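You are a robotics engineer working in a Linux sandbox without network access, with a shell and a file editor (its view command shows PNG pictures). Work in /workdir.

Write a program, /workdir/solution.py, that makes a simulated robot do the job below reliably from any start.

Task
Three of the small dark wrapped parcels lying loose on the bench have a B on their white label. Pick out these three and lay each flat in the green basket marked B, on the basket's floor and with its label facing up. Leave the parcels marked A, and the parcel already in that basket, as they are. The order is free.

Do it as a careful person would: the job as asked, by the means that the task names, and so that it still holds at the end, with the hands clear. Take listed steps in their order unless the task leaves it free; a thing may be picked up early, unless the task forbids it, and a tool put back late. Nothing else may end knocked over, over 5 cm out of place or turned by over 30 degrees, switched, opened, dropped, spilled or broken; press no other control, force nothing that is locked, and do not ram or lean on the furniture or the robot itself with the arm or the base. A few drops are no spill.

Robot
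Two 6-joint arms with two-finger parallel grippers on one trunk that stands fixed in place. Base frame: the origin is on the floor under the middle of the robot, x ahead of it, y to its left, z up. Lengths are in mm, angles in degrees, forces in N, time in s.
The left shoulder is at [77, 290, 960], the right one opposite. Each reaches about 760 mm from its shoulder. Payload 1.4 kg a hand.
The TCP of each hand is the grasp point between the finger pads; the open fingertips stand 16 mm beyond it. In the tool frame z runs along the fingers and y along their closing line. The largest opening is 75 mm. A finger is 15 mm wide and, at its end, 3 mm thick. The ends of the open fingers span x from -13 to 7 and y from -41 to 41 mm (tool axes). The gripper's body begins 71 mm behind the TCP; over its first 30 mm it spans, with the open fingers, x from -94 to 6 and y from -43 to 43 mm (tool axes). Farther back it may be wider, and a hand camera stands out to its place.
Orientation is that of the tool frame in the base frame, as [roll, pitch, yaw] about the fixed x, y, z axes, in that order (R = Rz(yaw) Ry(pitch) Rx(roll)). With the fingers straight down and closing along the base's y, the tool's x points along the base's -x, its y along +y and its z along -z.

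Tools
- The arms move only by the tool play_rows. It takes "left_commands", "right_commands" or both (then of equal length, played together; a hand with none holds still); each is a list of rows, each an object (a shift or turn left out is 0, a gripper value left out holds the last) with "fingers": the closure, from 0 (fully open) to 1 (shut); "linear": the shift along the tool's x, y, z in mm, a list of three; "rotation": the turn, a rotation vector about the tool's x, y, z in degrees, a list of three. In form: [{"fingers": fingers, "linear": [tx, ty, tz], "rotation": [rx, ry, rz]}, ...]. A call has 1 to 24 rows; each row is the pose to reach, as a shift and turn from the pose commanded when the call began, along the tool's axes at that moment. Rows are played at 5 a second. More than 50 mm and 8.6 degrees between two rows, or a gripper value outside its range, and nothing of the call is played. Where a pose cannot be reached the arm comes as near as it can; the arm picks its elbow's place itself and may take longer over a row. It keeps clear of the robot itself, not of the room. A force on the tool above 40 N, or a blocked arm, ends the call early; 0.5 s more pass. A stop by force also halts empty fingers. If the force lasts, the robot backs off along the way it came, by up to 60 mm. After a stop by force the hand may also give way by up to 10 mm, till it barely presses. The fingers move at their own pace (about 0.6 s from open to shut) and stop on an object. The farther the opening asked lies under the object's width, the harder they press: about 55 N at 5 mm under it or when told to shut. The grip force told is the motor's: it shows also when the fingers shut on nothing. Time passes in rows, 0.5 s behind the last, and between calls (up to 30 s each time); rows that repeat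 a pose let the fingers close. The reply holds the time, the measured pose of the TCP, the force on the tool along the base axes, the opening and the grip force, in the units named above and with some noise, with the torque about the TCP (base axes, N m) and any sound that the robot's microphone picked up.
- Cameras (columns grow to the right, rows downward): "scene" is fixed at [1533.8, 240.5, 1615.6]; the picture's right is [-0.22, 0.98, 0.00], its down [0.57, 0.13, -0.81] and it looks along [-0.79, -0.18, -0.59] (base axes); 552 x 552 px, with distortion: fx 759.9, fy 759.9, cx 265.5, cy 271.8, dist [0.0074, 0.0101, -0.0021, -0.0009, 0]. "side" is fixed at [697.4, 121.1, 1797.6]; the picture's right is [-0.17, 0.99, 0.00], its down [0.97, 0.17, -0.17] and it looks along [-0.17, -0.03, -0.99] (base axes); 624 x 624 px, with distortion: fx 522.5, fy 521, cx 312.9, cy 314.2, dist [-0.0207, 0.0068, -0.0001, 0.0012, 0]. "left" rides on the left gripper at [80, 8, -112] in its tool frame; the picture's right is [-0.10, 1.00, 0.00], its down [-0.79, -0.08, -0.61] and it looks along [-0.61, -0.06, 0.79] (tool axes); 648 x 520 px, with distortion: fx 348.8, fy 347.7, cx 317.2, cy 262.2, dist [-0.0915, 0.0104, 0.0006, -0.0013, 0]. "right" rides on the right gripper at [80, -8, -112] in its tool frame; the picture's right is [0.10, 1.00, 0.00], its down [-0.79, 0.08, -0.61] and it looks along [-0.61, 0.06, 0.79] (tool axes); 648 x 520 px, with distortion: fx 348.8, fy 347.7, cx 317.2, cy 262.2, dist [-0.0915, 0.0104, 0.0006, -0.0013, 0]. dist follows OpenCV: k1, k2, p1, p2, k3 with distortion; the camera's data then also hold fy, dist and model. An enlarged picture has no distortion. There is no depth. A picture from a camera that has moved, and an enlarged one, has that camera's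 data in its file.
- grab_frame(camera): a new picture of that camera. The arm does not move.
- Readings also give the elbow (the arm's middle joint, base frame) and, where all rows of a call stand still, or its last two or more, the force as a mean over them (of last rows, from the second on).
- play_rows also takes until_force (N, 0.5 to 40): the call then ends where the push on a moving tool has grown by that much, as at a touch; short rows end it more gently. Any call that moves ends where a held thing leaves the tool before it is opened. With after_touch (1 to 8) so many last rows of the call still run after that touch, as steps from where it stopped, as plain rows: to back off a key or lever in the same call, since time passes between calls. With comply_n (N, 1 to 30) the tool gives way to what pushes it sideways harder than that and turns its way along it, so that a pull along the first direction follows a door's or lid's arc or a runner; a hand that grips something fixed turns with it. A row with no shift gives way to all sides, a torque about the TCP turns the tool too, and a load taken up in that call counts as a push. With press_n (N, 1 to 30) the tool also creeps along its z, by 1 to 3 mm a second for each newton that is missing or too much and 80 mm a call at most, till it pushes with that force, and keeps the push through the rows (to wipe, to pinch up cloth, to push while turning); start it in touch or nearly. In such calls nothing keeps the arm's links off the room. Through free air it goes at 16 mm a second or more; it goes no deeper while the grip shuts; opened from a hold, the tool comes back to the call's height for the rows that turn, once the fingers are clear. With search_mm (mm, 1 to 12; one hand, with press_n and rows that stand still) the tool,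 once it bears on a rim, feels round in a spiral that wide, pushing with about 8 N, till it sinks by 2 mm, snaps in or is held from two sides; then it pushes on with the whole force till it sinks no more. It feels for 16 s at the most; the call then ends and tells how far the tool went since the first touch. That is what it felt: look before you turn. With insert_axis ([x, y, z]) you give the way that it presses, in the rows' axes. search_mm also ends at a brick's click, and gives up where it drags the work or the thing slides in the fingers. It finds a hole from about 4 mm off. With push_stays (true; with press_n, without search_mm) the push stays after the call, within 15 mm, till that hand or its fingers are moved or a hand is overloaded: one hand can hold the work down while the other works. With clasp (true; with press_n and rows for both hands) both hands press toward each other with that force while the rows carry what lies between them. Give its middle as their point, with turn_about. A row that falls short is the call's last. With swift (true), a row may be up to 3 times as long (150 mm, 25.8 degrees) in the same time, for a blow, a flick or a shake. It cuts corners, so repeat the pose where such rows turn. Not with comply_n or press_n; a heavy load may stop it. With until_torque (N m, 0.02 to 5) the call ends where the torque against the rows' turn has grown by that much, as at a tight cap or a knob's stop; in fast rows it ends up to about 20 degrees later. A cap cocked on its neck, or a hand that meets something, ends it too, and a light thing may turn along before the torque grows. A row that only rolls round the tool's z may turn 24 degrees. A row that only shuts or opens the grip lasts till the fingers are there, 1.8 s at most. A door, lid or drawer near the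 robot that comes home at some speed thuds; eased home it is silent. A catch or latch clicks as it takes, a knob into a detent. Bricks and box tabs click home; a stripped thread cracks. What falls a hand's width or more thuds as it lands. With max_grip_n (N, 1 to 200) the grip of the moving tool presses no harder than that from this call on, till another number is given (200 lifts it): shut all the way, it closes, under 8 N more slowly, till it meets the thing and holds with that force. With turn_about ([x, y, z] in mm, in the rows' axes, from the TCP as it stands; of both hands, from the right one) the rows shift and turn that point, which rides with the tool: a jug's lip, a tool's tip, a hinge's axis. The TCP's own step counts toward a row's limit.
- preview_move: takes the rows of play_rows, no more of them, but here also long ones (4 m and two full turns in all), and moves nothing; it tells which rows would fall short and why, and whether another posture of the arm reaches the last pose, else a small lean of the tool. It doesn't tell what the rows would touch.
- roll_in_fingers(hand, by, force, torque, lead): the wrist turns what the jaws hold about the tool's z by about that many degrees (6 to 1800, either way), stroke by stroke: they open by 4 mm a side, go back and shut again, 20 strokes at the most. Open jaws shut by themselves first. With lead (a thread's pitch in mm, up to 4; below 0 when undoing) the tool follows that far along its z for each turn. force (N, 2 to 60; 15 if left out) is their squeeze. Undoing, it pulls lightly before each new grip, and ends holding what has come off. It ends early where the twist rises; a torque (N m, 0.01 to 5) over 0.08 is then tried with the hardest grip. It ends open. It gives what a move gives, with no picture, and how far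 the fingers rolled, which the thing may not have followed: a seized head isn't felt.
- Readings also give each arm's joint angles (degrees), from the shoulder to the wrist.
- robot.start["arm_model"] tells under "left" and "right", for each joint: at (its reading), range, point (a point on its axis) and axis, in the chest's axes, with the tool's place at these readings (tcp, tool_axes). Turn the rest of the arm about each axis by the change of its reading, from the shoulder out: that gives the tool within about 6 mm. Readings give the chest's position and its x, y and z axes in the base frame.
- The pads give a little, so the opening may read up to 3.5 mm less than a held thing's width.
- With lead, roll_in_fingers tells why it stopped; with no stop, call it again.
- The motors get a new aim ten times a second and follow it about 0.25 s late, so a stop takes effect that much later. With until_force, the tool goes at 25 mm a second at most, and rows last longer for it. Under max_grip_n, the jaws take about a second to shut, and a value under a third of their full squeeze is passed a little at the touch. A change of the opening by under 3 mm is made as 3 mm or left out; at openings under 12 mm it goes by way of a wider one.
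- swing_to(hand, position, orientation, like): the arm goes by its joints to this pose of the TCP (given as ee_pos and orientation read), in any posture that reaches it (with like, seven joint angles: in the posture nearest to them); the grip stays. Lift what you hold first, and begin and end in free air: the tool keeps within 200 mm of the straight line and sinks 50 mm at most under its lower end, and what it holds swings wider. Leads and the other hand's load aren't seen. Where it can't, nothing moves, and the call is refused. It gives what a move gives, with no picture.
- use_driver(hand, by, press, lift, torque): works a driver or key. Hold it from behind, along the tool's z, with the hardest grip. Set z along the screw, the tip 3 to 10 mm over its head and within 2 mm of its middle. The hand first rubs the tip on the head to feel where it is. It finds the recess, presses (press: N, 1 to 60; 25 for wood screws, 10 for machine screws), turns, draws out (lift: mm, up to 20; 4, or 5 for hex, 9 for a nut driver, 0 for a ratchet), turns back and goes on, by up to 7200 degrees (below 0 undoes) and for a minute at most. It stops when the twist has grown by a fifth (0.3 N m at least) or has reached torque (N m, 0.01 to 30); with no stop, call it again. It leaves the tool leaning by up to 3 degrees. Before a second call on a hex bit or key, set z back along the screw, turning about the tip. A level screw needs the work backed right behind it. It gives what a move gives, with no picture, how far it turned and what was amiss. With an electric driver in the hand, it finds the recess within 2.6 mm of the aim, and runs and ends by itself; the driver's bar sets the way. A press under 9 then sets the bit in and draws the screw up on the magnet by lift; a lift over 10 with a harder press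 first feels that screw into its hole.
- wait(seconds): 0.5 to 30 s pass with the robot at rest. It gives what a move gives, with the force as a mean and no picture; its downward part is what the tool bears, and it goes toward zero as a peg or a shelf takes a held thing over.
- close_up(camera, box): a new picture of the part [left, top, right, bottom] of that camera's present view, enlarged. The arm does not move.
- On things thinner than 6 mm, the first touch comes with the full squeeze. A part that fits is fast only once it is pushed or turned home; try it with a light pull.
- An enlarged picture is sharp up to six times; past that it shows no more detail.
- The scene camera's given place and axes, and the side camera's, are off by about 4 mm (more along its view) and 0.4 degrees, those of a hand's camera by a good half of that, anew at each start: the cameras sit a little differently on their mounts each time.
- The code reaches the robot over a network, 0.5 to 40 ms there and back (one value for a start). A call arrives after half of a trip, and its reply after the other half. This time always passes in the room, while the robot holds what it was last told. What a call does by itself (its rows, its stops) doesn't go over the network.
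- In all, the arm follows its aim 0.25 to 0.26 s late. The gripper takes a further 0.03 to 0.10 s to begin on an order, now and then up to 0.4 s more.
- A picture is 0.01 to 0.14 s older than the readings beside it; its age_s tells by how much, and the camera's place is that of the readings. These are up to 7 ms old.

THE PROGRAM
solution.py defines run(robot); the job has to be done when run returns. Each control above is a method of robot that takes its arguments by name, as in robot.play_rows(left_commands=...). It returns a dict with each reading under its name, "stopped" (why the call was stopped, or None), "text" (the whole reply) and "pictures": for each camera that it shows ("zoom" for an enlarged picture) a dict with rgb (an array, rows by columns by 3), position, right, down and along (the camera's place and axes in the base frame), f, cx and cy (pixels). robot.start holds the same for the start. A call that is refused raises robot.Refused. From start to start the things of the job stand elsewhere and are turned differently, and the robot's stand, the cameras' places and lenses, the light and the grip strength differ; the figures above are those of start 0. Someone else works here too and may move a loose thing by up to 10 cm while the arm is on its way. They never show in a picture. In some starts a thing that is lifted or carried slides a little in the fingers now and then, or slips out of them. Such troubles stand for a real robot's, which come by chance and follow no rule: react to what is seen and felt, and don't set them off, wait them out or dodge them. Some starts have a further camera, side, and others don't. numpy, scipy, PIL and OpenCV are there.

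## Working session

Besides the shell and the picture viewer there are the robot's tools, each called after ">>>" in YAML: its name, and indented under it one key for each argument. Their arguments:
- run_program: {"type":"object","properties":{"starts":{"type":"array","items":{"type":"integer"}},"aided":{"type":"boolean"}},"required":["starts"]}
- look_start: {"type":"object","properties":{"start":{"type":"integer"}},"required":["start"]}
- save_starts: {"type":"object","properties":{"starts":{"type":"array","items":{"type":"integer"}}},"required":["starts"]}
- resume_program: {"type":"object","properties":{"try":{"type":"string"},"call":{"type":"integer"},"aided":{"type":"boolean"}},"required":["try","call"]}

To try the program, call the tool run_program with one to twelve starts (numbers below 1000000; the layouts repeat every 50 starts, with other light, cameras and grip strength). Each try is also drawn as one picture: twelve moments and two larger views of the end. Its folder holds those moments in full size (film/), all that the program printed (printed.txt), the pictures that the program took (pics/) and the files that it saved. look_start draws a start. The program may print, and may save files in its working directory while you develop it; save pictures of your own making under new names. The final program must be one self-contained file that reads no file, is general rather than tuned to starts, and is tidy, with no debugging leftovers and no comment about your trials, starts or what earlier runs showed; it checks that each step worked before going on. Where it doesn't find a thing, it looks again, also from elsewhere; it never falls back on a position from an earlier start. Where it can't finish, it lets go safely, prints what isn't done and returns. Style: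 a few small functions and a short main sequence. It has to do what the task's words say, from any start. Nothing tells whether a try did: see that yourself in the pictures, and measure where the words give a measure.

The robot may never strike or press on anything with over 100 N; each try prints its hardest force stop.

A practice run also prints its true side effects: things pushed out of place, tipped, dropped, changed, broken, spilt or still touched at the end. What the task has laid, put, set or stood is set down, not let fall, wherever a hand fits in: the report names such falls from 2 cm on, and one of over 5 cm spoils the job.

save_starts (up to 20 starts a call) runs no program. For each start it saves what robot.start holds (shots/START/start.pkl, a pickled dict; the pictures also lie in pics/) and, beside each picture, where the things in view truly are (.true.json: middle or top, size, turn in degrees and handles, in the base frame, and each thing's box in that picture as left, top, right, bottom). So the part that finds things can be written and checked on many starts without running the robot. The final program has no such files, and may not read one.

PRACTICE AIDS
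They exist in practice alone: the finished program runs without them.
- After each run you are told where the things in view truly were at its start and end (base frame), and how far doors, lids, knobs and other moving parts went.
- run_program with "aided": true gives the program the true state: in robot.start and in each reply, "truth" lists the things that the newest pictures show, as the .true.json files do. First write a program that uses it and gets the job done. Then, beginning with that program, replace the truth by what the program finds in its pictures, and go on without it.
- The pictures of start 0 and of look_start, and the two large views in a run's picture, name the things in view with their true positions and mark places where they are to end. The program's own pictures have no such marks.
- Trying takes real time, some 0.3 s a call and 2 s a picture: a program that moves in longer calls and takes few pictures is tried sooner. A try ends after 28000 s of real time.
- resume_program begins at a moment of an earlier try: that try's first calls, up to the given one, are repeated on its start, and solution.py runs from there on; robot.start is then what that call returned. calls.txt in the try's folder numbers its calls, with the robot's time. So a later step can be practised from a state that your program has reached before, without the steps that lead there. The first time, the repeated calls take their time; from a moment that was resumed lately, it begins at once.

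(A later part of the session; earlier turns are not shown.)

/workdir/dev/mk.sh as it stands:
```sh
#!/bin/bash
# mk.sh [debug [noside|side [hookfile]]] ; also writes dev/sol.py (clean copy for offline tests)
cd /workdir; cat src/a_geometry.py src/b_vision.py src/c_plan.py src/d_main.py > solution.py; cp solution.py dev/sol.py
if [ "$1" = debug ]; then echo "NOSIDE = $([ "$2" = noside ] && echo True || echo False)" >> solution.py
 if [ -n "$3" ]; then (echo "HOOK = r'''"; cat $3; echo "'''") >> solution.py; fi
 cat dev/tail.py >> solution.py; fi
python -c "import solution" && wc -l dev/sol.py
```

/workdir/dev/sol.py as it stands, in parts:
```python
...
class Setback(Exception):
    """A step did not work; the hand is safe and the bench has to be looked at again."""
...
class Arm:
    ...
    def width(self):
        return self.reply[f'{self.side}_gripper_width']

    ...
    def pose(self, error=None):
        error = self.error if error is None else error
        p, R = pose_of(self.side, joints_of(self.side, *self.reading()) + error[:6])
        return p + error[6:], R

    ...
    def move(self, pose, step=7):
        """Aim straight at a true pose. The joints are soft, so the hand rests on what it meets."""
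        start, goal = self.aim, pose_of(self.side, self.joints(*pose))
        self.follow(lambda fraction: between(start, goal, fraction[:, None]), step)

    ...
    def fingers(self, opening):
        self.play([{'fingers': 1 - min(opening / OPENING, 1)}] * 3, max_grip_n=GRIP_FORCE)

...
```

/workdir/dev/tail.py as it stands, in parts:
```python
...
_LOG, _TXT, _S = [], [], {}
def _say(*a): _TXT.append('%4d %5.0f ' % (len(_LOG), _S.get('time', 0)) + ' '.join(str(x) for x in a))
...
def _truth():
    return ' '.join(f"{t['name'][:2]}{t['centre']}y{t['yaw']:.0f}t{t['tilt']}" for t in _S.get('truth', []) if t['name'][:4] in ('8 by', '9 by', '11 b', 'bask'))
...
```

```bash
cd /workdir && cat dev/tail.py; cat dev/lg.sh; cat dev/h1.py; cat dev/h2.py; cat dev/pv.py
```

```text
# ================= debug
import pickle, time, traceback
np.set_printoptions(suppress=True, precision=1, linewidth=220)
_LOG, _TXT, _S = [], [], {}
def _say(*a): _TXT.append('%4d %5.0f ' % (len(_LOG), _S.get('time', 0)) + ' '.join(str(x) for x in a))
def _ang(R):
    y=R[:,1]; roll=np.degrees(np.arcsin(y[2])); yaw=bearing(y)-90; M=spin(0,-roll)@spin(2,-yaw)@R
    return np.array([(yaw+180)%360-180,np.degrees(np.arctan2(M[0,2],-M[2,2])),roll])
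def _pp(p): return f'<{p.state} {p.size[0]} {p.p} y{bearing(p.R[:,0]):.0f} t{p.tilt():.0f}>'
def _truth():
    return ' '.join(f"{t['name'][:2]}{t['centre']}y{t['yaw']:.0f}t{t['tilt']}" for t in _S.get('truth', []) if t['name'][:4] in ('8 by', '9 by', '11 b', 'bask'))
class _Rec:
    def __init__(s, r):
        s._r = r; s.start = r.start; s.Refused = r.Refused
        if NOSIDE: s.start = dict(r.start, pictures={k: v for k, v in r.start['pictures'].items() if k != 'side'})
    def __getattr__(s, n):
        def f(**k):
            r = getattr(s._r, n)(**k); _LOG.append((n, k, r))
            if 'time' in r: _S['time'] = r['time']
            if 'truth' in r: _S['truth'] = r['truth']
            if n == 'play_rows':
                h = 'left' if 'left_commands' in k else 'right'; rows = k[h + '_commands']
                _say('     .', h[0], len(rows), np.round(rows[-1].get('linear', rows[-1].get('fingers')), 1), k.get('until_force', ''), r[h + '_ee_pos'], 'F', r[h + '_ft_force'], 'w', r[h + '_gripper_width'], r[h + '_finger_force'], (r['stopped'] or '')[:110], [l for l in r['text'].split('\n') if 'sound' in l.lower() or 'short' in l] or '')
            return r
        return f
def _wrap(owner, name, show):
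    g = globals(); f = getattr(owner, name) if owner else g[name]
    def w(*a, **k):
        pre = a[0].pose()[0] if name == 'look' else None
        t = time.time()
        try: r = f(*a, **k)
        except Setback as e: _say('!!', name, e, _truth()); raise
        _say(name, show(a, r) if pre is None else f'{a[0].side} d{a[0].pose()[0]-pre} err{a[0].error} agree {_S.pop("agree", None)}', f'[{time.time()-t:.0f}s]' if time.time() - t > 3 else '')
        return r
    setattr(owner, name, w) if owner else g.__setitem__(name, w)
_fo = fit_outline
def fit_outline(*a):
    r = _fo(*a); _S['agree'] = (int(r[2]), len(a[1][0])); return r
_wrap(Arm, 'look', None)
_wrap(Bench, 'survey', lambda a, r: f'B{a[0].basket.p[:2]} ' + ' '.join(_pp(p) for p in a[0].parcels if p.state != 'other') + f' others {[tuple(p.p[:2].round().astype(int).tolist()) for p in a[0].of("other")]} | ' + _truth())
_wrap(Bench, 'note', lambda a, r: ' '.join(map(_pp, r)))
_wrap(None, 'plan_layout', lambda a, r: f'cost {r[2]:.1f} grasp {r[0].cost:.1f} {r[0].pose[0]} {_ang(r[0].pose[1])} open {r[0].opening} slot {r[1]}')
_wrap(None, 'plan_slide', lambda a, r: f'{r[0][0]} -> {r[1][0]} {_ang(r[0][1])}')
_wrap(None, 'check_hold', lambda a, r: f'was {a[2].p} {bearing(a[2].R[[2,0],2]):.0f} now {r.p} {bearing(r.R[[2,0],2]):.0f}' + (' UNSEEN' if r is a[2] else ''))
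_wrap(None, 'pick', lambda a, r: _truth())
_wrap(None, 'slide', lambda a, r: _truth())
_wrap(None, 'place', lambda a, r: f'{a[1].pose()[0]} {_pp(r)} ' + _truth())
_wrap(None, 'find_body', lambda a, r: _pp(r) if r else 'NONE')
_wrap(None, 'plan_lift', lambda a, r: f'{r[0] - a[1][0]} x {r[0][0] - a[3].p[0]:.0f}')
_wrap(None, 'plan_spot', lambda a, r: f'{r}')
_wrap(None, 'turn_over', lambda a, r: _truth())
_wrap(None, 'locate', lambda a, r: _pp(r) if r else 'NONE')
_wrap(None, 'handle_next', lambda a, r: '')
_fl = fit_label
def fit_label(*a):
    r = _fl(*a); r[0].misfit = r[1]; return r
_pp0 = _pp
def _pp(p): return _pp0(p)[:-1] + (f' m{p.misfit:.1f}>' if hasattr(p, 'misfit') else '>')
try: exec(HOOK)
except NameError: pass
_run = run
def run(robot):
    rec = _Rec(robot)
    try: _run(rec)
    except KeyboardInterrupt: pass
    except Exception: _say(traceback.format_exc()); print(traceback.format_exc()[-600:])
    pickle.dump((rec.start, _LOG), open('log.pkl', 'wb')); open('log.txt', 'w').write('\n'.join(_TXT) + '\n')
#!/bin/bash
# lg.sh run-dir [width]: log without the move lines
grep -v '      \. ' $1/log.txt | sed -E 's/ +/ /g; s/ ba\[[^]]*\]y-?[0-9]+t[0-9]+//; s/\.0([],])/\1/g' | cut -c1-${2:-200}
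MODE='flip'
# test harness: the first parcel handled is turned over on purpose, and the program ends once it is label up again
_hn = handle_next
ROUNDS = 6
def handle_next(bench):
    if _S.get('hooked'):
        if bench.all_seen(): raise KeyboardInterrupt
        return _hn(bench)
    ps = sorted(bench.of('loose'), key=lambda p: p.size)
    k = int(bench.robot.start['right_ee_pos'][1] * 10) % 3
    for parcel in ps[k:] + ps[:k]:
        arm = bench.arm_for(parcel.p)
        if MODE == 'flip' and plan_grasps(arm, parcel, bench.basket, bench.near(parcel), FLIP[:1], parcel.size[0] / 2 - 20)[0].cost < 8:
            parcel = bench.inspect(parcel); parcel.state = 'tumbled'
            turn_over(bench, parcel); _S['hooked'] = 1
            return
        if MODE == 'side' and job_for(bench, parcel)[2]:
            arm, parcel, grasps = job_for(bench, bench.inspect(parcel)); g = min(grasps, key=lambda g: g.cost)
            held = pick(bench, arm, parcel, g)
            slot = plan_spot(arm, held, (g.lean, -76 * arm.outward), bench.basket, bench.parcels)
            p, R = set_down(held, bench.basket, slot)[0]
            arm.travel((p * (1, 1, 0) + 930 * UP, R)); arm.move((p * (1, 1, 0) + 812 * UP, R)); arm.fingers(75); let_go(bench, arm)
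            arm.move((p * (1, 1, 0) + 812 * UP - 70 * R[:, 2], R)); arm.move((p * (1, 1, 0) + 930 * UP - 70 * R[:, 2], R), 20); _S['hooked'] = 1
            return
    raise KeyboardInterrupt
MODE='side'
# test harness: the first parcel handled is turned over on purpose, and the program ends once it is label up again
_hn = handle_next
ROUNDS = 6
def handle_next(bench):
    if _S.get('hooked'):
        if bench.all_seen(): raise KeyboardInterrupt
        return _hn(bench)
    ps = sorted(bench.of('loose'), key=lambda p: p.size)
    k = int(bench.robot.start['right_ee_pos'][1] * 10) % 3
    for parcel in ps[k:] + ps[:k]:
        arm = bench.arm_for(parcel.p)
        if MODE == 'flip' and plan_grasps(arm, parcel, bench.basket, bench.near(parcel), FLIP[:1], parcel.size[0] / 2 - 20)[0].cost < 8:
            parcel = bench.inspect(parcel); parcel.state = 'tumbled'
            turn_over(bench, parcel); _S['hooked'] = 1
            return
        if MODE == 'side' and job_for(bench, parcel)[2]:
            arm, parcel, grasps = job_for(bench, bench.inspect(parcel)); g = min(grasps, key=lambda g: g.cost)
            held = pick(bench, arm, parcel, g)
            slot = plan_spot(arm, held, (g.lean, -76 * arm.outward), bench.basket, bench.parcels)
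            p, R = set_down(held, bench.basket, slot)[0]
            arm.travel((p * (1, 1, 0) + 930 * UP, R)); arm.move((p * (1, 1, 0) + 812 * UP, R)); arm.fingers(75); let_go(bench, arm)
            arm.move((p * (1, 1, 0) + 812 * UP - 70 * R[:, 2], R)); arm.move((p * (1, 1, 0) + 930 * UP - 70 * R[:, 2], R), 20); _S['hooked'] = 1
            return
    raise KeyboardInterrupt
# pv.py out cols run:call ... : montage of logged pictures with the labels found
import sys,pickle; sys.path.insert(0,'/workdir')
import numpy as np,cv2,sol as S
cache={}
def pic(run,call):
    if run not in cache: cache[run]=pickle.load(open(f'/workdir/runs/{run}/log.pkl','rb'))[1]
    r=cache[run][call-1][2]; return list(r['pictures'].values())[0]
if __name__=='__main__':
    cols=int(sys.argv[1]); crop=sys.argv[2]=='crop'; ims=[]
    for a in sys.argv[3:]:
        run,c=a.split(':'); p=pic(run,int(c)); v=S.View(p)
        im=p['rgb'] if 'dist' not in p else cv2.undistort(p['rgb'],v.K,np.array(p['dist'],float))
        im=(255*(im/255.)**0.7).astype(np.uint8).copy()
        for q in S.find_labels(v): cv2.polylines(im,[np.int32(q*8)],True,(255,0,0),1,cv2.LINE_AA,3)
        if crop: im=im[0:330,150:470].copy()
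        else: im=cv2.resize(im,(520,int(520*im.shape[0]/im.shape[1])),interpolation=cv2.INTER_AREA)
        cv2.putText(im,a,(4,14),0,.45,(255,255,0),1); ims.append(im)
    H=max(i.shape[0] for i in ims); ims=[np.pad(i,((0,H-i.shape[0]),(0,0),(0,0))) for i in ims]
    while len(ims)%cols: ims.append(0*ims[0])
    cv2.imwrite('/workdir/dev/v1.png',np.vstack([np.hstack(ims[i:i+cols]) for i in range(0,len(ims),cols)])[...,::-1])
```

```bash
cd /workdir && for r in runs/015_*; do echo "== $r $(wc -l < $r/log.txt) $(tail -1 $r/log.txt | cut -c1-12)"; grep -v '^$' $r/printed.txt | head -8; grep -E 'UNSEEN|NONE|!!' $r/log.txt | cut -c1-170; done; cat dev/stat2.py; ls runs/015_start66
```

```text
== runs/015_start13 128   98   148 s
All parcels marked B lie flat and label up in the basket.
== runs/015_start22 153  113   169 s
Trying again: the parcel is not under the hand.
Trying again: a parcel is not where it was.
All parcels marked B lie flat and label up in the basket.
  26    39 locate NONE 
  26    39 !! pick the parcel is not under the hand 8 [364.0, 210.0, 762.0]y141t0 ba[540.0, -20.0, 800.0]y-90t0 9 [623.0, 286.0, 767.0]y-158t0 11[422.0, -223.0, 771.0]y-1
  26    39 !! handle_next the parcel is not under the hand 8 [364.0, 210.0, 762.0]y141t0 ba[540.0, -20.0, 800.0]y-90t0 9 [623.0, 286.0, 767.0]y-158t0 11[422.0, -223.0, 77
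  32    45 !! handle_next a parcel is not where it was 8 [364.0, 210.0, 762.0]y141t0 ba[540.0, -20.0, 800.0]y-90t0 9 [623.0, 286.0, 767.0]y-158t0 11[422.0, -223.0, 771.0]
== runs/015_start25 132  101   152 s
All parcels marked B lie flat and label up in the basket.
== runs/015_start26 122   93   149 s
All parcels marked B lie flat and label up in the basket.
== runs/015_start27 137  106   156 s
All parcels marked B lie flat and label up in the basket.
  65    98 locate NONE 
  65    98 check_hold was [-10.7  -0.   -4. ] -145 now [-10.7  -0.   -4. ] -145 UNSEEN 
== runs/015_start28 172  131   203 s
Trying again: the parcel slipped out.
All parcels marked B lie flat and label up in the basket.
  94   151 !! pick the parcel slipped out 8 [458.0, 26.0, 765.0]y-93t0 ba[540.0, -20.0, 800.0]y-90t0 9 [463.0, -69.0, 770.0]y165t0 11[544.0, -221.0, 771.0]y177t0 11[688.0
  94   151 !! handle_next the parcel slipped out 8 [458.0, 26.0, 765.0]y-93t0 ba[540.0, -20.0, 800.0]y-90t0 9 [463.0, -69.0, 770.0]y165t0 11[544.0, -221.0, 771.0]y177t0 1
== runs/015_start29 125   95   151 s
All parcels marked B lie flat and label up in the basket.
== runs/015_start5 132  102   159 s
All parcels marked B lie flat and label up in the basket.
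  58    90 locate NONE 
  58    90 check_hold was [-20.3   0.   -4. ] -150 now [-20.3   0.   -4. ] -150 UNSEEN 
== runs/015_start52 155  115   168 s
Trying again: the parcel is not under the hand.
Trying again: a parcel is not where it was.
All parcels marked B lie flat and label up in the basket.
  21    31 locate NONE 
  21    31 !! pick the parcel is not under the hand 8 [444.0, 211.0, 762.0]y-153t0 ba[540.0, -20.0, 800.0]y-90t0 9 [505.0, 330.0, 767.0]y114t0 11[510.0, -319.0, 771.0]y15
  21    31 !! handle_next the parcel is not under the hand 8 [444.0, 211.0, 762.0]y-153t0 ba[540.0, -20.0, 800.0]y-90t0 9 [505.0, 330.0, 767.0]y114t0 11[510.0, -319.0, 77
  27    37 !! handle_next a parcel is not where it was 8 [444.0, 211.0, 762.0]y-153t0 ba[540.0, -20.0, 800.0]y-90t0 9 [505.0, 330.0, 767.0]y114t0 11[550.0, -315.0, 771.0]
== runs/015_start54 126   96   151 s
All parcels marked B lie flat and label up in the basket.
== runs/015_start61 131  101   152 s
All parcels marked B lie flat and label up in the basket.
== runs/015_start66 162  125   186 s
Trying again: the parcel slipped out.
All parcels marked B lie flat and label up in the basket.
  87   135 !! pick the parcel slipped out 8 [488.0, 202.0, 762.0]y169t0 ba[590.0, -70.0, 800.0]y-90t0 9 [509.0, -25.0, 770.0]y169t0 11[584.0, -68.0, 775.0]y-92t0
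  87   135 !! handle_next the parcel slipped out 8 [488.0, 202.0, 762.0]y169t0 ba[590.0, -70.0, 800.0]y-90t0 9 [509.0, -25.0, 770.0]y169t0 11[584.0, -68.0, 775.0]y-92t0
import sys,re,pickle,numpy as np; sys.path.insert(0,'/workdir'); import sol as S
np.set_printoptions(suppress=True,precision=0,linewidth=200,sign=' ')
num=lambda s:np.array([float(x) for x in re.findall(r'-?\d+\.?\d*',s)])
N={78:'8 by 4 by 2 cm boxed parcel',86:'9 by 6 by 3 cm bundled parcel',109:'11 by 5 by 4 cm bundled parcel'}; H={78:23,86:33,109:42}; A=[]
for run in sys.argv[1:]:
    T=open(run+'/log.txt').read().split('\n'); St,L=pickle.load(open(run+'/log.pkl','rb'))
    for i,l in enumerate(T):
        if ' survey B' in l: B=num(l.split('B[')[1].split(']')[0])
        if ' look ' in l: side=l.split()[3]; err=num(l.split('err')[1].split('agree')[0]); cl=int(l.split()[0])
        if 'check_hold was' in l: w=num(l.split('now')[1]); uns='UNSEEN' in l
        if re.match(r' *\d+ +\d+ place ',l):
            m=re.search(r'<released (\d+) \[([^]]*)\] y(-?\d+)',l); k=int(m[1]); plan=num(m[2])[:2]-B; c=int(l.split()[0])
            def at(c):
                class R: start=L[c-1][2]
                arm=S.Arm(R,side); arm.error=err; q=S.Parcel(w[:3],S.spin(1,w[3]),None).carried(*arm.pose()); ctr=q.p-H[k]/2*q.R[:,2]
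                tr=L[c-1][2]['truth']; t=[t for t in tr if t['name']==N[k]]; b=[t for t in tr if t['name']=='basket']
                if not t or not b: return ctr-np.r_[B,0],np.full(3,np.nan)
                return ctr-np.r_[B,0], np.array(t[0]['centre'])-np.r_[b[0]['centre'][:2],0]
            e0,t0=at(cl-1); e2,t2=at(c-2); e1,t1=at(c-1); _,t3=at(c)
            rad=S.unit(np.r_[B+plan,0]-S.SHOULDER[side]*(1,1,0)); F=np.array([rad,np.cross(S.UP,rad),S.UP])
            row=[F@(t0-e0),F@(t2-e2),F@(t1-e1),(F@np.r_[e1[:2]-plan,0])[:2],(F@(t3-t1))]; A.append(np.concatenate(row))
            print(run[9:],k,side[0],'U' if uns else ' ','est.err top',row[0],'mid',row[1],'bottom',row[2],'track',row[3],'release',row[4])
A=np.array(A); print('mean',np.nanmean(A,0).round(1).tolist()); print('std',np.nanstd(A,0).round(1).tolist())
calls.txt
film
film.png
log.pkl
log.txt
pics
printed.txt
solution.py
```

```bash
cd /workdir && dev/lg.sh runs/015_start66 260
```

```text
 3 3 note 
 4 3 note <loose 109 [ 545.1 -309.6 788. ] y137 t0 m2.0> 
 5 3 note <loose 86 [613.4 278.3 781.7] y89 t0 m0.7> <loose 78 [459.4 253.8 771.5] y77 t0 m2.4> 
 7 7 look right d[-7.1 -8. 3.4] err[-0.9 -1.4 0.9 0.3 -1.2 0.9 -2.5 -4.7 -0.3] agree (136, 153) 
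 9 9 look right d[ 3.9 -1.8 -1.4] err[-0.7 -1.3 0.9 -0.2 -1.7 1.2 -0.8 -9.4 -0.9] agree (99, 107) 
 9 9 note <loose 109 [ 544.1 -312.3 794.4] y136 t0 m1.2> 
 12 16 look left d[-4.7 -4.2 -5.5] err[-0.6 0.7 0. 0.7 0.5 1.3 0.8 -1.8 0.2] agree (141, 147) 
 14 18 look left d[-0.4 -2.1 1.8] err[-0.6 0.3 0.4 0.9 0.7 1.4 2.5 -3.5 0.2] agree (60, 78) 
 14 18 note <loose 86 [614.9 277.5 782.2] y89 t0 m1.5> 
 16 20 look left d[-1.4 -0.7 0.9] err[-0.2 0.2 0.3 0.7 1.2 2. -0.2 -5.5 0.9] agree (59, 74) 
 16 20 note <loose 78 [457.9 255.2 773.7] y76 t0 m2.1> <loose 86 [610.6 279. 784.8] y89 t0 m1.0> 
 16 20 survey B[589.4 -77.9] <resident 131 [668.9 -47.4 800.4] y89 t0> <loose 109 [ 544.1 -312.3 794.4] y136 t0 m1.2> <loose 78 [457.9 255.2 773.7] y76 t0 m2.1> <loose 86 [610.6 279. 784.8] y89 t0 m1.0> others [(734, -436), (697, -517), (796, -376), (833, -300
 19 26 look right d[-0.2 -1.3 -1. ] err[ -0.8 -1.2 1. -0.3 -1.9 1. -1. -10.6 -1. ] agree (107, 115) 
 19 26 note <loose 109 [ 544.4 -312.1 792.7] y136 t0 m1.2> 
 19 26 plan_layout cost 4.4 grasp 0.2 [ 539.3 -307.2 779.6] [-43.7 15. 0. ] open 75.0 slot [ -5.4 1.1 88.7 14.8 -13.2] [5s]
 24 36 look right d[-1.3 0. -1.4] err[ -0.9 -1. 1. -0.3 -1.9 1.2 -1.6 -10. -1. ] agree (82, 84) 
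 24 36 locate <loose 109 [ 541. -312.5 795.1] y137 t1> 
 27 41 plan_lift [ -1.3 -1.4 103. ] x -55 
 29 44 pick 8 [464, 260, 762]y78t0 9 [616, 287, 767]y89t0 11[541, -303, 897]y136t4 11[738, -425, 779]y-143t18 11[782, -464, 763]y-133t0 8 [842, -284, 761]y-56t0 [24s]
 31 49 look right d[ 2.8 0.7 -4.5] err[-1.1 -0.9 1.6 -0.9 -2.2 1. 0.2 -7.9 -1.8] agree (114, 141) 
 31 49 locate <loose 109 [544.6 -79.1 936.4] y89 t18> 
 31 49 check_hold was [-12.3 -0. -15.5] -166 now [-12.5 -0. -7.8] -164 
 39 60 place [579. -84.4 787.9] <released 109 [584. -76.9 796. ] y88 t0> 8 [464, 260, 762]y78t0 9 [616, 287, 767]y89t0 11[585, -68, 775]y-91t0 8 [842, -284, 761]y-56t0 11[738, -425, 779]y-143t18 11[782, -464, 763]y-133t0 [28s]
 39 60 handle_next [66s]
 44 68 note <settled 109 [584. -75.7 793. ] y88 t0 m1.5> 
 44 68 survey B[589.4 -77.9] <resident 131 [668.9 -47.4 800.4] y89 t0> <loose 78 [457.9 255.2 773.7] y76 t0 m2.1> <loose 86 [610.6 279. 784.8] y89 t0 m1.0> <settled 109 [584. -75.7 793. ] y88 t0 m1.5> others [(734, -436), (697, -517), (796, -376), (833, -300),
 46 72 look left d[-1.2 1.1 -1.4] err[-0. 0.5 0. 1. 1.2 2.2 -1.2 -5.5 0.7] agree (61, 72) 
 46 72 note <loose 86 [612.3 279.6 783.3] y89 t0 m1.6> 
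 46 72 plan_layout cost 3.6 grasp 2.0 [612.1 287.1 775.3] [-91.1 25. 10. ] open 75.0 slot [-81.9 48.5 -10.5 24.3 7.8] 
 51 81 look left d[-0.7 1.4 0.2] err[ 0.1 0.6 -0.1 1.2 1.5 2.2 -1.2 -4.8 1.1] agree (45, 63) 
 51 81 locate <loose 86 [610.3 281.6 782.2] y89 t1> 
 56 88 plan_lift [-22.6 0.5 105.4] x -11 
 58 91 pick 8 [464, 260, 762]y78t0 9 [582, 286, 898]y88t8 11[584, -68, 775]y-92t0 [23s]
 60 95 look left d[ 2. 2.7 -0.9] err[ 0.5 0.5 0.2 1.4 1.3 2.5 -0.2 -6.2 0.8] agree (104, 128) 
 60 95 locate <loose 86 [508.9 -46.3 935.9] y-10 t12> 
 60 95 check_hold was [-10.5 0. -2.8] -156 now [-13.8 0. 1.7] -156 
 67 103 place [493.8 -31. 778.5] <released 86 [507. -30.3 787. ] y-11 t0> 8 [464, 260, 762]y78t0 9 [509, -25, 770]y169t0 11[584, -68, 775]y-92t0 8 [842, -284, 761]y-56t0 [21s]
 67 103 handle_next [52s]
 73 113 note <settled 86 [509.1 -33.2 786. ] y169 t0 m0.4> <settled 109 [584. -75.7 793. ] y88 t0 m1.6> 
 73 113 survey B[589.4 -77.9] <resident 131 [668.9 -47.4 800.4] y89 t0> <loose 78 [457.9 255.2 773.7] y76 t0 m2.1> <settled 86 [509.1 -33.2 786. ] y169 t0 m0.4> <settled 109 [584. -75.7 793. ] y88 t0 m1.6> others [(734, -436), (697, -517), (796, -376), (833, -
 75 116 look left d[ 0.7 -1.5 1.7] err[ 0.6 0.5 -0.2 1.5 1.7 2.8 -1.3 -7.6 1.1] agree (65, 79) 
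 75 116 note <loose 78 [455.3 256.6 774. ] y76 t0 m2.0> <settled 86 [502.4 -30. 790.3] y176 t0 m9.4> 
 75 116 plan_layout cost 1.0 grasp 0.4 [453.5 249.3 772.9] [76.3 25. 0. ] open 70.0 slot [-86.1 -47.4 -2.9 30.2 -7.4] 
 81 126 look left d[0. 0. 0.] err[ 0.6 0.5 -0.2 1.5 1.7 2.8 -1.3 -7.6 1.1] agree None 
 81 126 locate <loose 78 [454.7 255.5 774.1] y78 t1> 
 85 132 plan_lift [ 55.2 50.8 108.9] x -80 
 87 135 !! pick the parcel slipped out 8 [488, 202, 762]y169t0 9 [509, -25, 770]y169t0 11[584, -68, 775]y-92t0
 87 135 !! handle_next the parcel slipped out 8 [488, 202, 762]y169t0 9 [509, -25, 770]y169t0 11[584, -68, 775]y-92t0
 93 142 note <settled 86 [509.1 -33.2 785.9] y169 t0 m0.7> <settled 109 [584. -75.7 793. ] y88 t0 m1.6> 
 94 142 note 
 95 142 note <loose 78 [481.6 190.3 771.1] y169 t0 m2.4> 
 98 147 look left d[-0.2 1.1 -0. ] err[ 0.7 0.5 -0.1 1.4 1.7 2.8 -1.6 -7. 1.1] agree (88, 95) 
 98 147 note <loose 78 [480.1 191.7 772.6] y-11 t0 m1.7> <settled 86 [504.9 -31.9 789. ] y-10 t0 m1.6> 
 98 147 survey B[589.4 -77.9] <resident 131 [668.9 -47.4 800.4] y89 t0> <settled 109 [584. -75.7 793. ] y88 t0 m1.6> <loose 78 [480.1 191.7 772.6] y-11 t0 m1.7> <settled 86 [504.9 -31.9 789. ] y-10 t0 m1.6> others [(697, -517), (796, -376), (833, -300), (829, 
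 100 148 look left d[ 0.5 0.1 -0.1] err[ 0.8 0.5 -0.1 1.4 1.7 2.7 -1.3 -7.2 0.9] agree (86, 91) 
 100 148 note <loose 78 [480.1 191.8 772.2] y-11 t0 m1.7> <settled 86 [504. -30.3 789.6] y-11 t0 m2.0> 
 100 148 plan_layout cost 1.4 grasp 0.9 [472.6 193.3 770.4] [-11.3 30. 0. ] open 70.0 slot [-88.7 -56.5 -0.5 29.9 -15.4] 
 105 156 look left d[-0.5 1.9 -1.1] err[ 0.9 0.4 0.2 1. 1.8 2.9 -1.4 -6.4 0.6] agree (71, 87) 
 105 156 locate <loose 78 [480.5 195.1 771.6] y-11 t1> 
 108 161 plan_lift [ 37.8 -0.2 112.5] x -80 
 110 164 pick 8 [518, 196, 900]y169t2 9 [509, -25, 770]y169t0 11[584, -68, 775]y-92t0 [19s]
 112 166 look left d[ 2. 0.6 -1. ] err[ 1.1 0.4 0.5 0.8 1.7 3. -0.6 -7.7 1.1] agree (91, 112) 
 112 166 locate <loose 78 [503.4 -88.6 937.7] y-3 t16> 
 112 166 check_hold was [-9.8 0. 0.9] -151 now [-8.4 -0. -1.6] -151 
 119 176 place [ 497.1 -137.2 779.8] <released 78 [ 501.3 -135.3 777. ] y-0 t0> 8 [508, -131, 765]y178t0 9 [509, -25, 770]y169t0 11[584, -68, 775]y-92t0 8 [842, -284, 761]y-56t0 11[738, -425, 779]y-143t18 11[782, -464, 763]y-133t0 [20s]
 119 176 handle_next [43s]
 125 186 note <settled 86 [509.1 -33.2 785.9] y169 t0 m0.5> <settled 109 [584. -75.6 792.9] y88 t0 m1.6> <settled 78 [ 504.4 -142.2 774.4] y178 t0 m2.6> 
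 125 186 survey B[589.4 -77.9] <resident 131 [668.9 -47.4 800.4] y89 t0> <settled 86 [509.1 -33.2 785.9] y169 t0 m0.5> <settled 109 [584. -75.6 792.9] y88 t0 m1.6> <settled 78 [ 504.4 -142.2 774.4] y178 t0 m2.6> others [(697, -517), (796, -376), (833, -300), (
```

```bash
cd /workdir && cat dev/slips.py; ls runs | tr '\n' ' '; echo; grep -l "slipped" runs/*/printed.txt | wc -l; for r in runs/0{09,10,11,12,13,14,15}_*; do grep -E '!! (pick|place|check_hold|turn_over).*slipped' $r/log.txt | cut -c1-150 | sed "s|^|$(basename $r) |"; done
```

```text
import sys,pickle,glob,numpy as np
np.set_printoptions(suppress=True,precision=0,linewidth=200)
def tr(r): return {t['name'][:2]:t for t in r.get('truth',[])[::-1] if t['name'] in('8 by 4 by 2 cm boxed parcel','9 by 6 by 3 cm bundled parcel','11 by 5 by 4 cm bundled parcel') and (t['centre'][0]<780)}
for run in sys.argv[1:]:
    S,L=pickle.load(open(run+'/log.pkl','rb')); shut=None; prevw=None
    for i,(n,k,r) in enumerate(L):
        if n!='play_rows': continue
        h='left' if 'left_commands' in k else 'right'; rows=k[h+'_commands']
        if rows[0].get('fingers')==1: shut=(r['time'],np.array(r[h+'_ee_pos']),r[h+'_gripper_width'],r[h+'_finger_force'])
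        if r['stopped']:
            w=shut[2]; key='8 ' if w<47 else '11' if w<53 else '9 '
            t=tr(L[min(i+1,len(L)-1)][2]).get(key) or tr(r).get(key) or {}
            print(run[5:],i+1,h[0],key,'w',w,'F',shut[3],'dt %.1f'%(r['time']-shut[0]),'from',shut[1],'d',np.array(r[h+'_ee_pos'])-shut[1],r['stopped'][11:50],'->',t.get('centre'),t.get('yaw'),t.get('tilt'),[l for l in r['text'].split('\n') if 'sound' in l or 'thud' in l])
003_start0 004_start1 004_start2 004_start28 004_start5 005_start2 006_start1 007_start1 008_start0 008_start2 008_start7 009_start0 009_start10 009_start11 009_start12 009_start3 009_start4 009_start5 009_start6 009_start8 009_start9 010_start13 010_start14 010_start15 011_start13 011_start14 011_start15 012_start15 012_start16 012_start17 012_start18 013_start16 014_start13 014_start14 014_start15 014_start16 014_start17 014_start18 014_start19 014_start20 014_start21 014_start22 014_start23 014_start24 015_start13 015_start22 015_start25 015_start26 015_start27 015_start28 015_start29 015_start5 015_start52 015_start54 015_start61 015_start66 
10
011_start13   28    38 !! turn_over the parcel slipped out 8 [384.0, 121.0, 762.0]y-36t0 ba[540.0, -70.0, 800.0]y-90t0 9 [573.0, 170.0, 767.0]y29t0 11[395.0, -303
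012_start16   29    40 !! turn_over the parcel slipped out 8 [467.0, 259.0, 762.0]y71t0 ba[590.0, -70.0, 800.0]y-90t0 9 [616.0, 287.0, 767.0]y89t0 11[544.0, -302.
012_start16   51    70 !! turn_over the parcel slipped out 8 [465.0, 258.0, 762.0]y70t0 ba[590.0, -70.0, 800.0]y-90t0 9 [616.0, 287.0, 767.0]y89t0 11[544.0, -302.
012_start16   75   102 !! turn_over the parcel slipped out 8 [461.0, 260.0, 762.0]y68t0 ba[590.0, -70.0, 800.0]y-90t0 9 [616.0, 287.0, 767.0]y89t0 11[544.0, -302.
012_start16  166   249 !! place the parcel slipped out 8 [310.0, 89.0, 62.0]y42t134 ba[590.0, -70.0, 800.0]y-90t0 9 [616.0, 287.0, 767.0]y89t0 11[544.0, -302.0, 7
012_start16  166   249 !! turn_over the parcel slipped out 8 [310.0, 89.0, 62.0]y42t134 ba[590.0, -70.0, 800.0]y-90t0 9 [616.0, 287.0, 767.0]y89t0 11[544.0, -302.
013_start16   30    46 !! place the parcel slipped out 8 [507.0, 288.0, 772.0]y142t85 ba[590.0, -70.0, 800.0]y-90t0 9 [621.0, 288.0, 767.0]y93t0 11[544.0, -302.0,
013_start16   30    46 !! turn_over the parcel slipped out 8 [507.0, 288.0, 772.0]y142t85 ba[590.0, -70.0, 800.0]y-90t0 9 [621.0, 288.0, 767.0]y93t0 11[544.0, -30
013_start16  171   282 !! turn_over the parcel slipped out 8 [660.0, 205.0, 762.0]y-12t179 ba[590.0, -70.0, 800.0]y-90t0 9 [622.0, 290.0, 767.0]y93t0 11[544.0, -3
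013_start16  226   374 !! turn_over the parcel slipped out 8 [660.0, 204.0, 762.0]y-12t180 ba[590.0, -70.0, 800.0]y-90t0 9 [620.0, 288.0, 767.0]y90t0 11[544.0, -3
014_start13   56    88 !! place the parcel slipped out 8 [384.0, 121.0, 762.0]y-36t0 ba[540.0, -70.0, 800.0]y-90t0 9 [549.0, 175.0, 767.0]y54t0 11[543.0, -107.0, 
014_start13  103   159 !! place the parcel slipped out 8 [157.0, 97.0, 57.0]y-71t180 ba[540.0, -70.0, 800.0]y-90t0 9 [466.0, -32.0, 770.0]y-11t0 11[543.0, -107.0,
014_start16   57    92 !! place the parcel slipped out 8 [464.0, 260.0, 762.0]y78t0 ba[590.0, -70.0, 800.0]y-90t0 9 [620.0, 444.0, 767.0]y-95t0 11[593.0, -93.0, 7
014_start19   30    45 !! place the parcel slipped out 8 [455.0, 233.0, 762.0]y-114t0 ba[540.0, -70.0, 800.0]y-90t0 9 [645.0, 111.0, 767.0]y-1t0 11[503.0, -371.0,
014_start20   74   108 !! place the parcel slipped out 8 [366.0, 312.0, 762.0]y-155t0 ba[540.0, -20.0, 800.0]y-90t0 9 [577.0, 404.0, 767.0]y85t0 11[534.0, -57.0, 
014_start24   56    83 !! place the parcel slipped out 8 [394.0, 178.0, 762.0]y-37t0 ba[590.0, -20.0, 800.0]y-90t0 9 [544.0, 265.0, 767.0]y-65t0 11[517.0, 40.0, 7
015_start28   94   151 !! pick the parcel slipped out 8 [458.0, 26.0, 765.0]y-93t0 ba[540.0, -20.0, 800.0]y-90t0 9 [463.0, -69.0, 770.0]y165t0 11[544.0, -221.0, 7
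015_start66   87   135 !! pick the parcel slipped out 8 [488.0, 202.0, 762.0]y169t0 ba[590.0, -70.0, 800.0]y-90t0 9 [509.0, -25.0, 770.0]y169t0 11[584.0, -68.0, 7
```

```bash
cd /workdir && OMP_NUM_THREADS=1 python dev/slips.py runs/009_* runs/012_* runs/013_* runs/014_* runs/015_* 2>&1 | cut -c1-220
```

```text
009_start11 86 r 11 w 50.0 F 21.8 dt 3.9 from [ 524. -306.  777.] d [ -0.  -1. 112.] row 5 (right hand): the held thing left -> [557.0, -321.0, 771.0] 62.0 0 []
009_start11 108 r 11 w 50.0 F 22.1 dt 2.5 from [ 558. -332.  779.] d [ 0. -1. 35.] row 1 (right hand): the held thing left -> [558.0, -327.0, 771.0] 63.0 0 []
009_start11 129 r 11 w 50.0 F 19.0 dt 4.4 from [ 558. -338.  776.] d [ -4.  -0. 104.] row 5 (right hand): the held thing left -> [565.0, -329.0, 771.0] 43.0 0 []
009_start11 151 r 11 w 50.0 F 21.0 dt 2.4 from [ 559. -340.  783.] d [-5.  1. 28.] row 7 (right hand): the held thing left -> [557.0, -329.0, 771.0] 44.0 0 []
009_start4 61 l 9  w 56.3 F 21.1 dt 2.7 from [588. 258. 770.] d [-3.  0. 29.] row 1 (left hand): the held thing left  -> [579.0, 257.0, 767.0] -165.0 0 []
009_start5 48 l 8  w 42.2 F 17.6 dt 3.5 from [442. 214. 771.] d [-0.  1. 39.] row 1 (left hand): the held thing left  -> [438.0, 205.0, 762.0] 113.0 0 []
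009_start5 74 l 8  w 42.6 F 18.0 dt 3.1 from [429. 218. 765.] d [-4.  0. 38.] row 1 (left hand): the held thing left  -> [423.0, 205.0, 762.0] 120.0 0 []
009_start5 158 r 11 w 50.2 F 18.3 dt 5.0 from [ 491. -367.  770.] d [ -2.   0. 138.] row 6 (right hand): the held thing left -> [427.0, -370.0, 770.0] 50.0 169 []
012_start16 29 l 8  w 45.3 F 19.5 dt 4.0 from [462. 230. 770.] d [-3.  1. 30.] row 7 (left hand): the held thing left  -> [467.0, 259.0, 762.0] 71.0 0 []
012_start16 51 l 8  w 43.5 F 19.6 dt 4.1 from [460. 234. 770.] d [-2.  1. 33.] row 6 (left hand): the held thing left  -> [465.0, 258.0, 762.0] 70.0 0 []
012_start16 75 l 8  w 43.7 F 18.5 dt 3.5 from [458. 230. 770.] d [-4.  1. 30.] row 6 (left hand): the held thing left  -> [461.0, 260.0, 762.0] 68.0 0 []
012_start16 166 l 8  w 44.4 F 17.9 dt 16.9 from [468. 263. 765.] d [ -2. -30. 128.] row 3 (left hand): the held thing left  -> [373.0, -205.0, 12.0] 107.0 0 ['heard: thud, thud']
013_start16 30 l 8  w 43.0 F 49.4 dt 10.8 from [457. 231. 770.] d [ 12.  -4. 146.] row 2 (left hand): the held thing left  -> [508.0, 290.0, 772.0] 142.0 90 ['heard: thud']
013_start16 171 l 8  w 42.1 F 50.1 dt 10.2 from [455. 283. 765.] d [ -7. -45. 214.] row 24 (left hand): the held thing left -> [660.0, 204.0, 762.0] -12.0 180 ['heard: thud']
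013_start16 226 l 9  w 58.0 F 49.9 dt 3.8 from [621. 327. 773.] d [-9. -1. 28.] row 7 (left hand): the held thing left  -> [620.0, 288.0, 767.0] 90.0 0 []
014_start13 56 l 9  w 56.4 F 17.7 dt 3.6 from [564. 171. 773.] d [ -2.   0. 111.] row 5 (left hand): the held thing left  -> [549.0, 175.0, 767.0] 54.0 0 []
014_start13 103 l 8  w 43.4 F 17.2 dt 3.9 from [380. 136. 767.] d [ -2.   0. 127.] row 6 (left hand): the held thing left  -> [157.0, 97.0, 57.0] -71.0 180 ['heard: thud']
014_start16 57 l 9  w 56.6 F 17.7 dt 5.1 from [617. 296. 776.] d [-24.   2. 136.] row 6 (left hand): the held thing left  -> [620.0, 444.0, 767.0] -95.0 0 []
014_start19 30 r 11 w 49.9 F 21.1 dt 2.6 from [ 508. -363.  777.] d [-0. -1. 33.] row 1 (right hand): the held thing left -> [503.0, -371.0, 771.0] -82.0 0 []
014_start20 74 l 9  w 56.5 F 19.5 dt 2.8 from [579. 401. 775.] d [-3. -1. 28.] row 6 (left hand): the held thing left  -> [577.0, 404.0, 767.0] 85.0 0 []
014_start24 56 l 8  w 43.3 F 19.0 dt 2.9 from [389. 170. 772.] d [-5.  2. 31.] row 6 (left hand): the held thing left  -> [394.0, 178.0, 762.0] -37.0 0 []
015_start28 94 r 11 w 50.6 F 20.6 dt 2.4 from [ 561. -220.  791.] d [-3. -2. 27.] row 7 (right hand): the held thing left -> [544.0, -220.0, 771.0] 177.0 0 []
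015_start66 87 l 8  w 42.7 F 19.1 dt 3.9 from [464. 254. 774.] d [ 38.  34. 106.] row 5 (left hand): the held thing left  -> [488.0, 202.0, 762.0] 169.0 0 []
```

```bash
cd /workdir && rm -rf src_v3 && cp -r src src_v3 && awk 'length>110 {print FILENAME":"FNR": "length}' src/*.py; python -m pyflakes dev/sol.py 2>&1 | head; python - <<'E'
import ast,re
src=open('/workdir/dev/sol.py').read(); t=ast.parse(src)
names=[n.name for n in ast.walk(t) if isinstance(n,(ast.FunctionDef,ast.ClassDef))]+[x.id for n in t.body if isinstance(n,ast.Assign) for tg in n.targets for x in ast.walk(tg) if isinstance(x,ast.Name)]
print([n for n in set(names) if len(re.findall(r'\b'+n+r'\b',src))<2])
print(sorted([(n.end_lineno-n.lineno+1,n.name) for n in ast.walk(t) if isinstance(n,ast.FunctionDef)])[::-1][:14])
print([n.name for n in t.body if isinstance(n,ast.FunctionDef) and not ast.get_docstring(n)])
E
```

```text
src/a_geometry.py:30: 112
src/b_vision.py:117: 111
src/b_vision.py:184: 117
src/b_vision.py:189: 112
src/b_vision.py:194: 112
src/b_vision.py:252: 111
src/c_plan.py:132: 122
src/d_main.py:119: 112
src/d_main.py:142: 116
src/d_main.py:145: 119
src/d_main.py:195: 113
src/d_main.py:210: 120
src/d_main.py:271: 114
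src/d_main.py:398: 117
src/d_main.py:412: 119
src/d_main.py:413: 116
python3.13: No module named pyflakes
['run']
[(32, 'plan_layout'), (26, 'pick'), (26, 'fit_outline'), (24, 'plan_slide'), (24, 'find_body'), (24, 'find_basket'), (23, 'sharpen'), (20, 'find_labels'), (19, 'turn_over'), (19, 'plan_grasps'), (19, 'place'), (19, 'note'), (19, 'look'), (17, 'run')]
['unit', 'inverse', 'apply', 'turn', 'turn_vector', 'bearing', 'sample', 'green_blobs', 'minimise', 'run']
```

```bash
cd /workdir && cat > dev/h3.py <<'E'
# test harness: one parcel is dropped on purpose on its way over the basket
_ch = check_hold
_K = None
def check_hold(bench, arm, held):
    seed = int(abs(bench.robot.start['right_ee_pos'][1] * 10) + abs(bench.robot.start['left_ee_pos'][0] * 10))
    _S['n'] = _S.get('n', 0) + 1
    if _S['n'] == 1 + seed % 3:
        f = (0, 0.15, 0.3, 0.45)[seed // 3 % 4]
        p, R = arm.pose()
        q = p + f * (arm.origin[0] - p) * (1, 1, 0)
        arm.move((q, R), 20)
        arm.fingers(arm.width() + 10); arm.fingers(0)
        _say('DROP', _S['n'], f, q - bench.basket.p, _truth())
        raise Setback('the parcel slipped out')
    return _ch(bench, arm, held)
ROUNDS = 12
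E
dev/mk.sh debug side dev/h3.py
```

```text
1172 dev/sol.py
```

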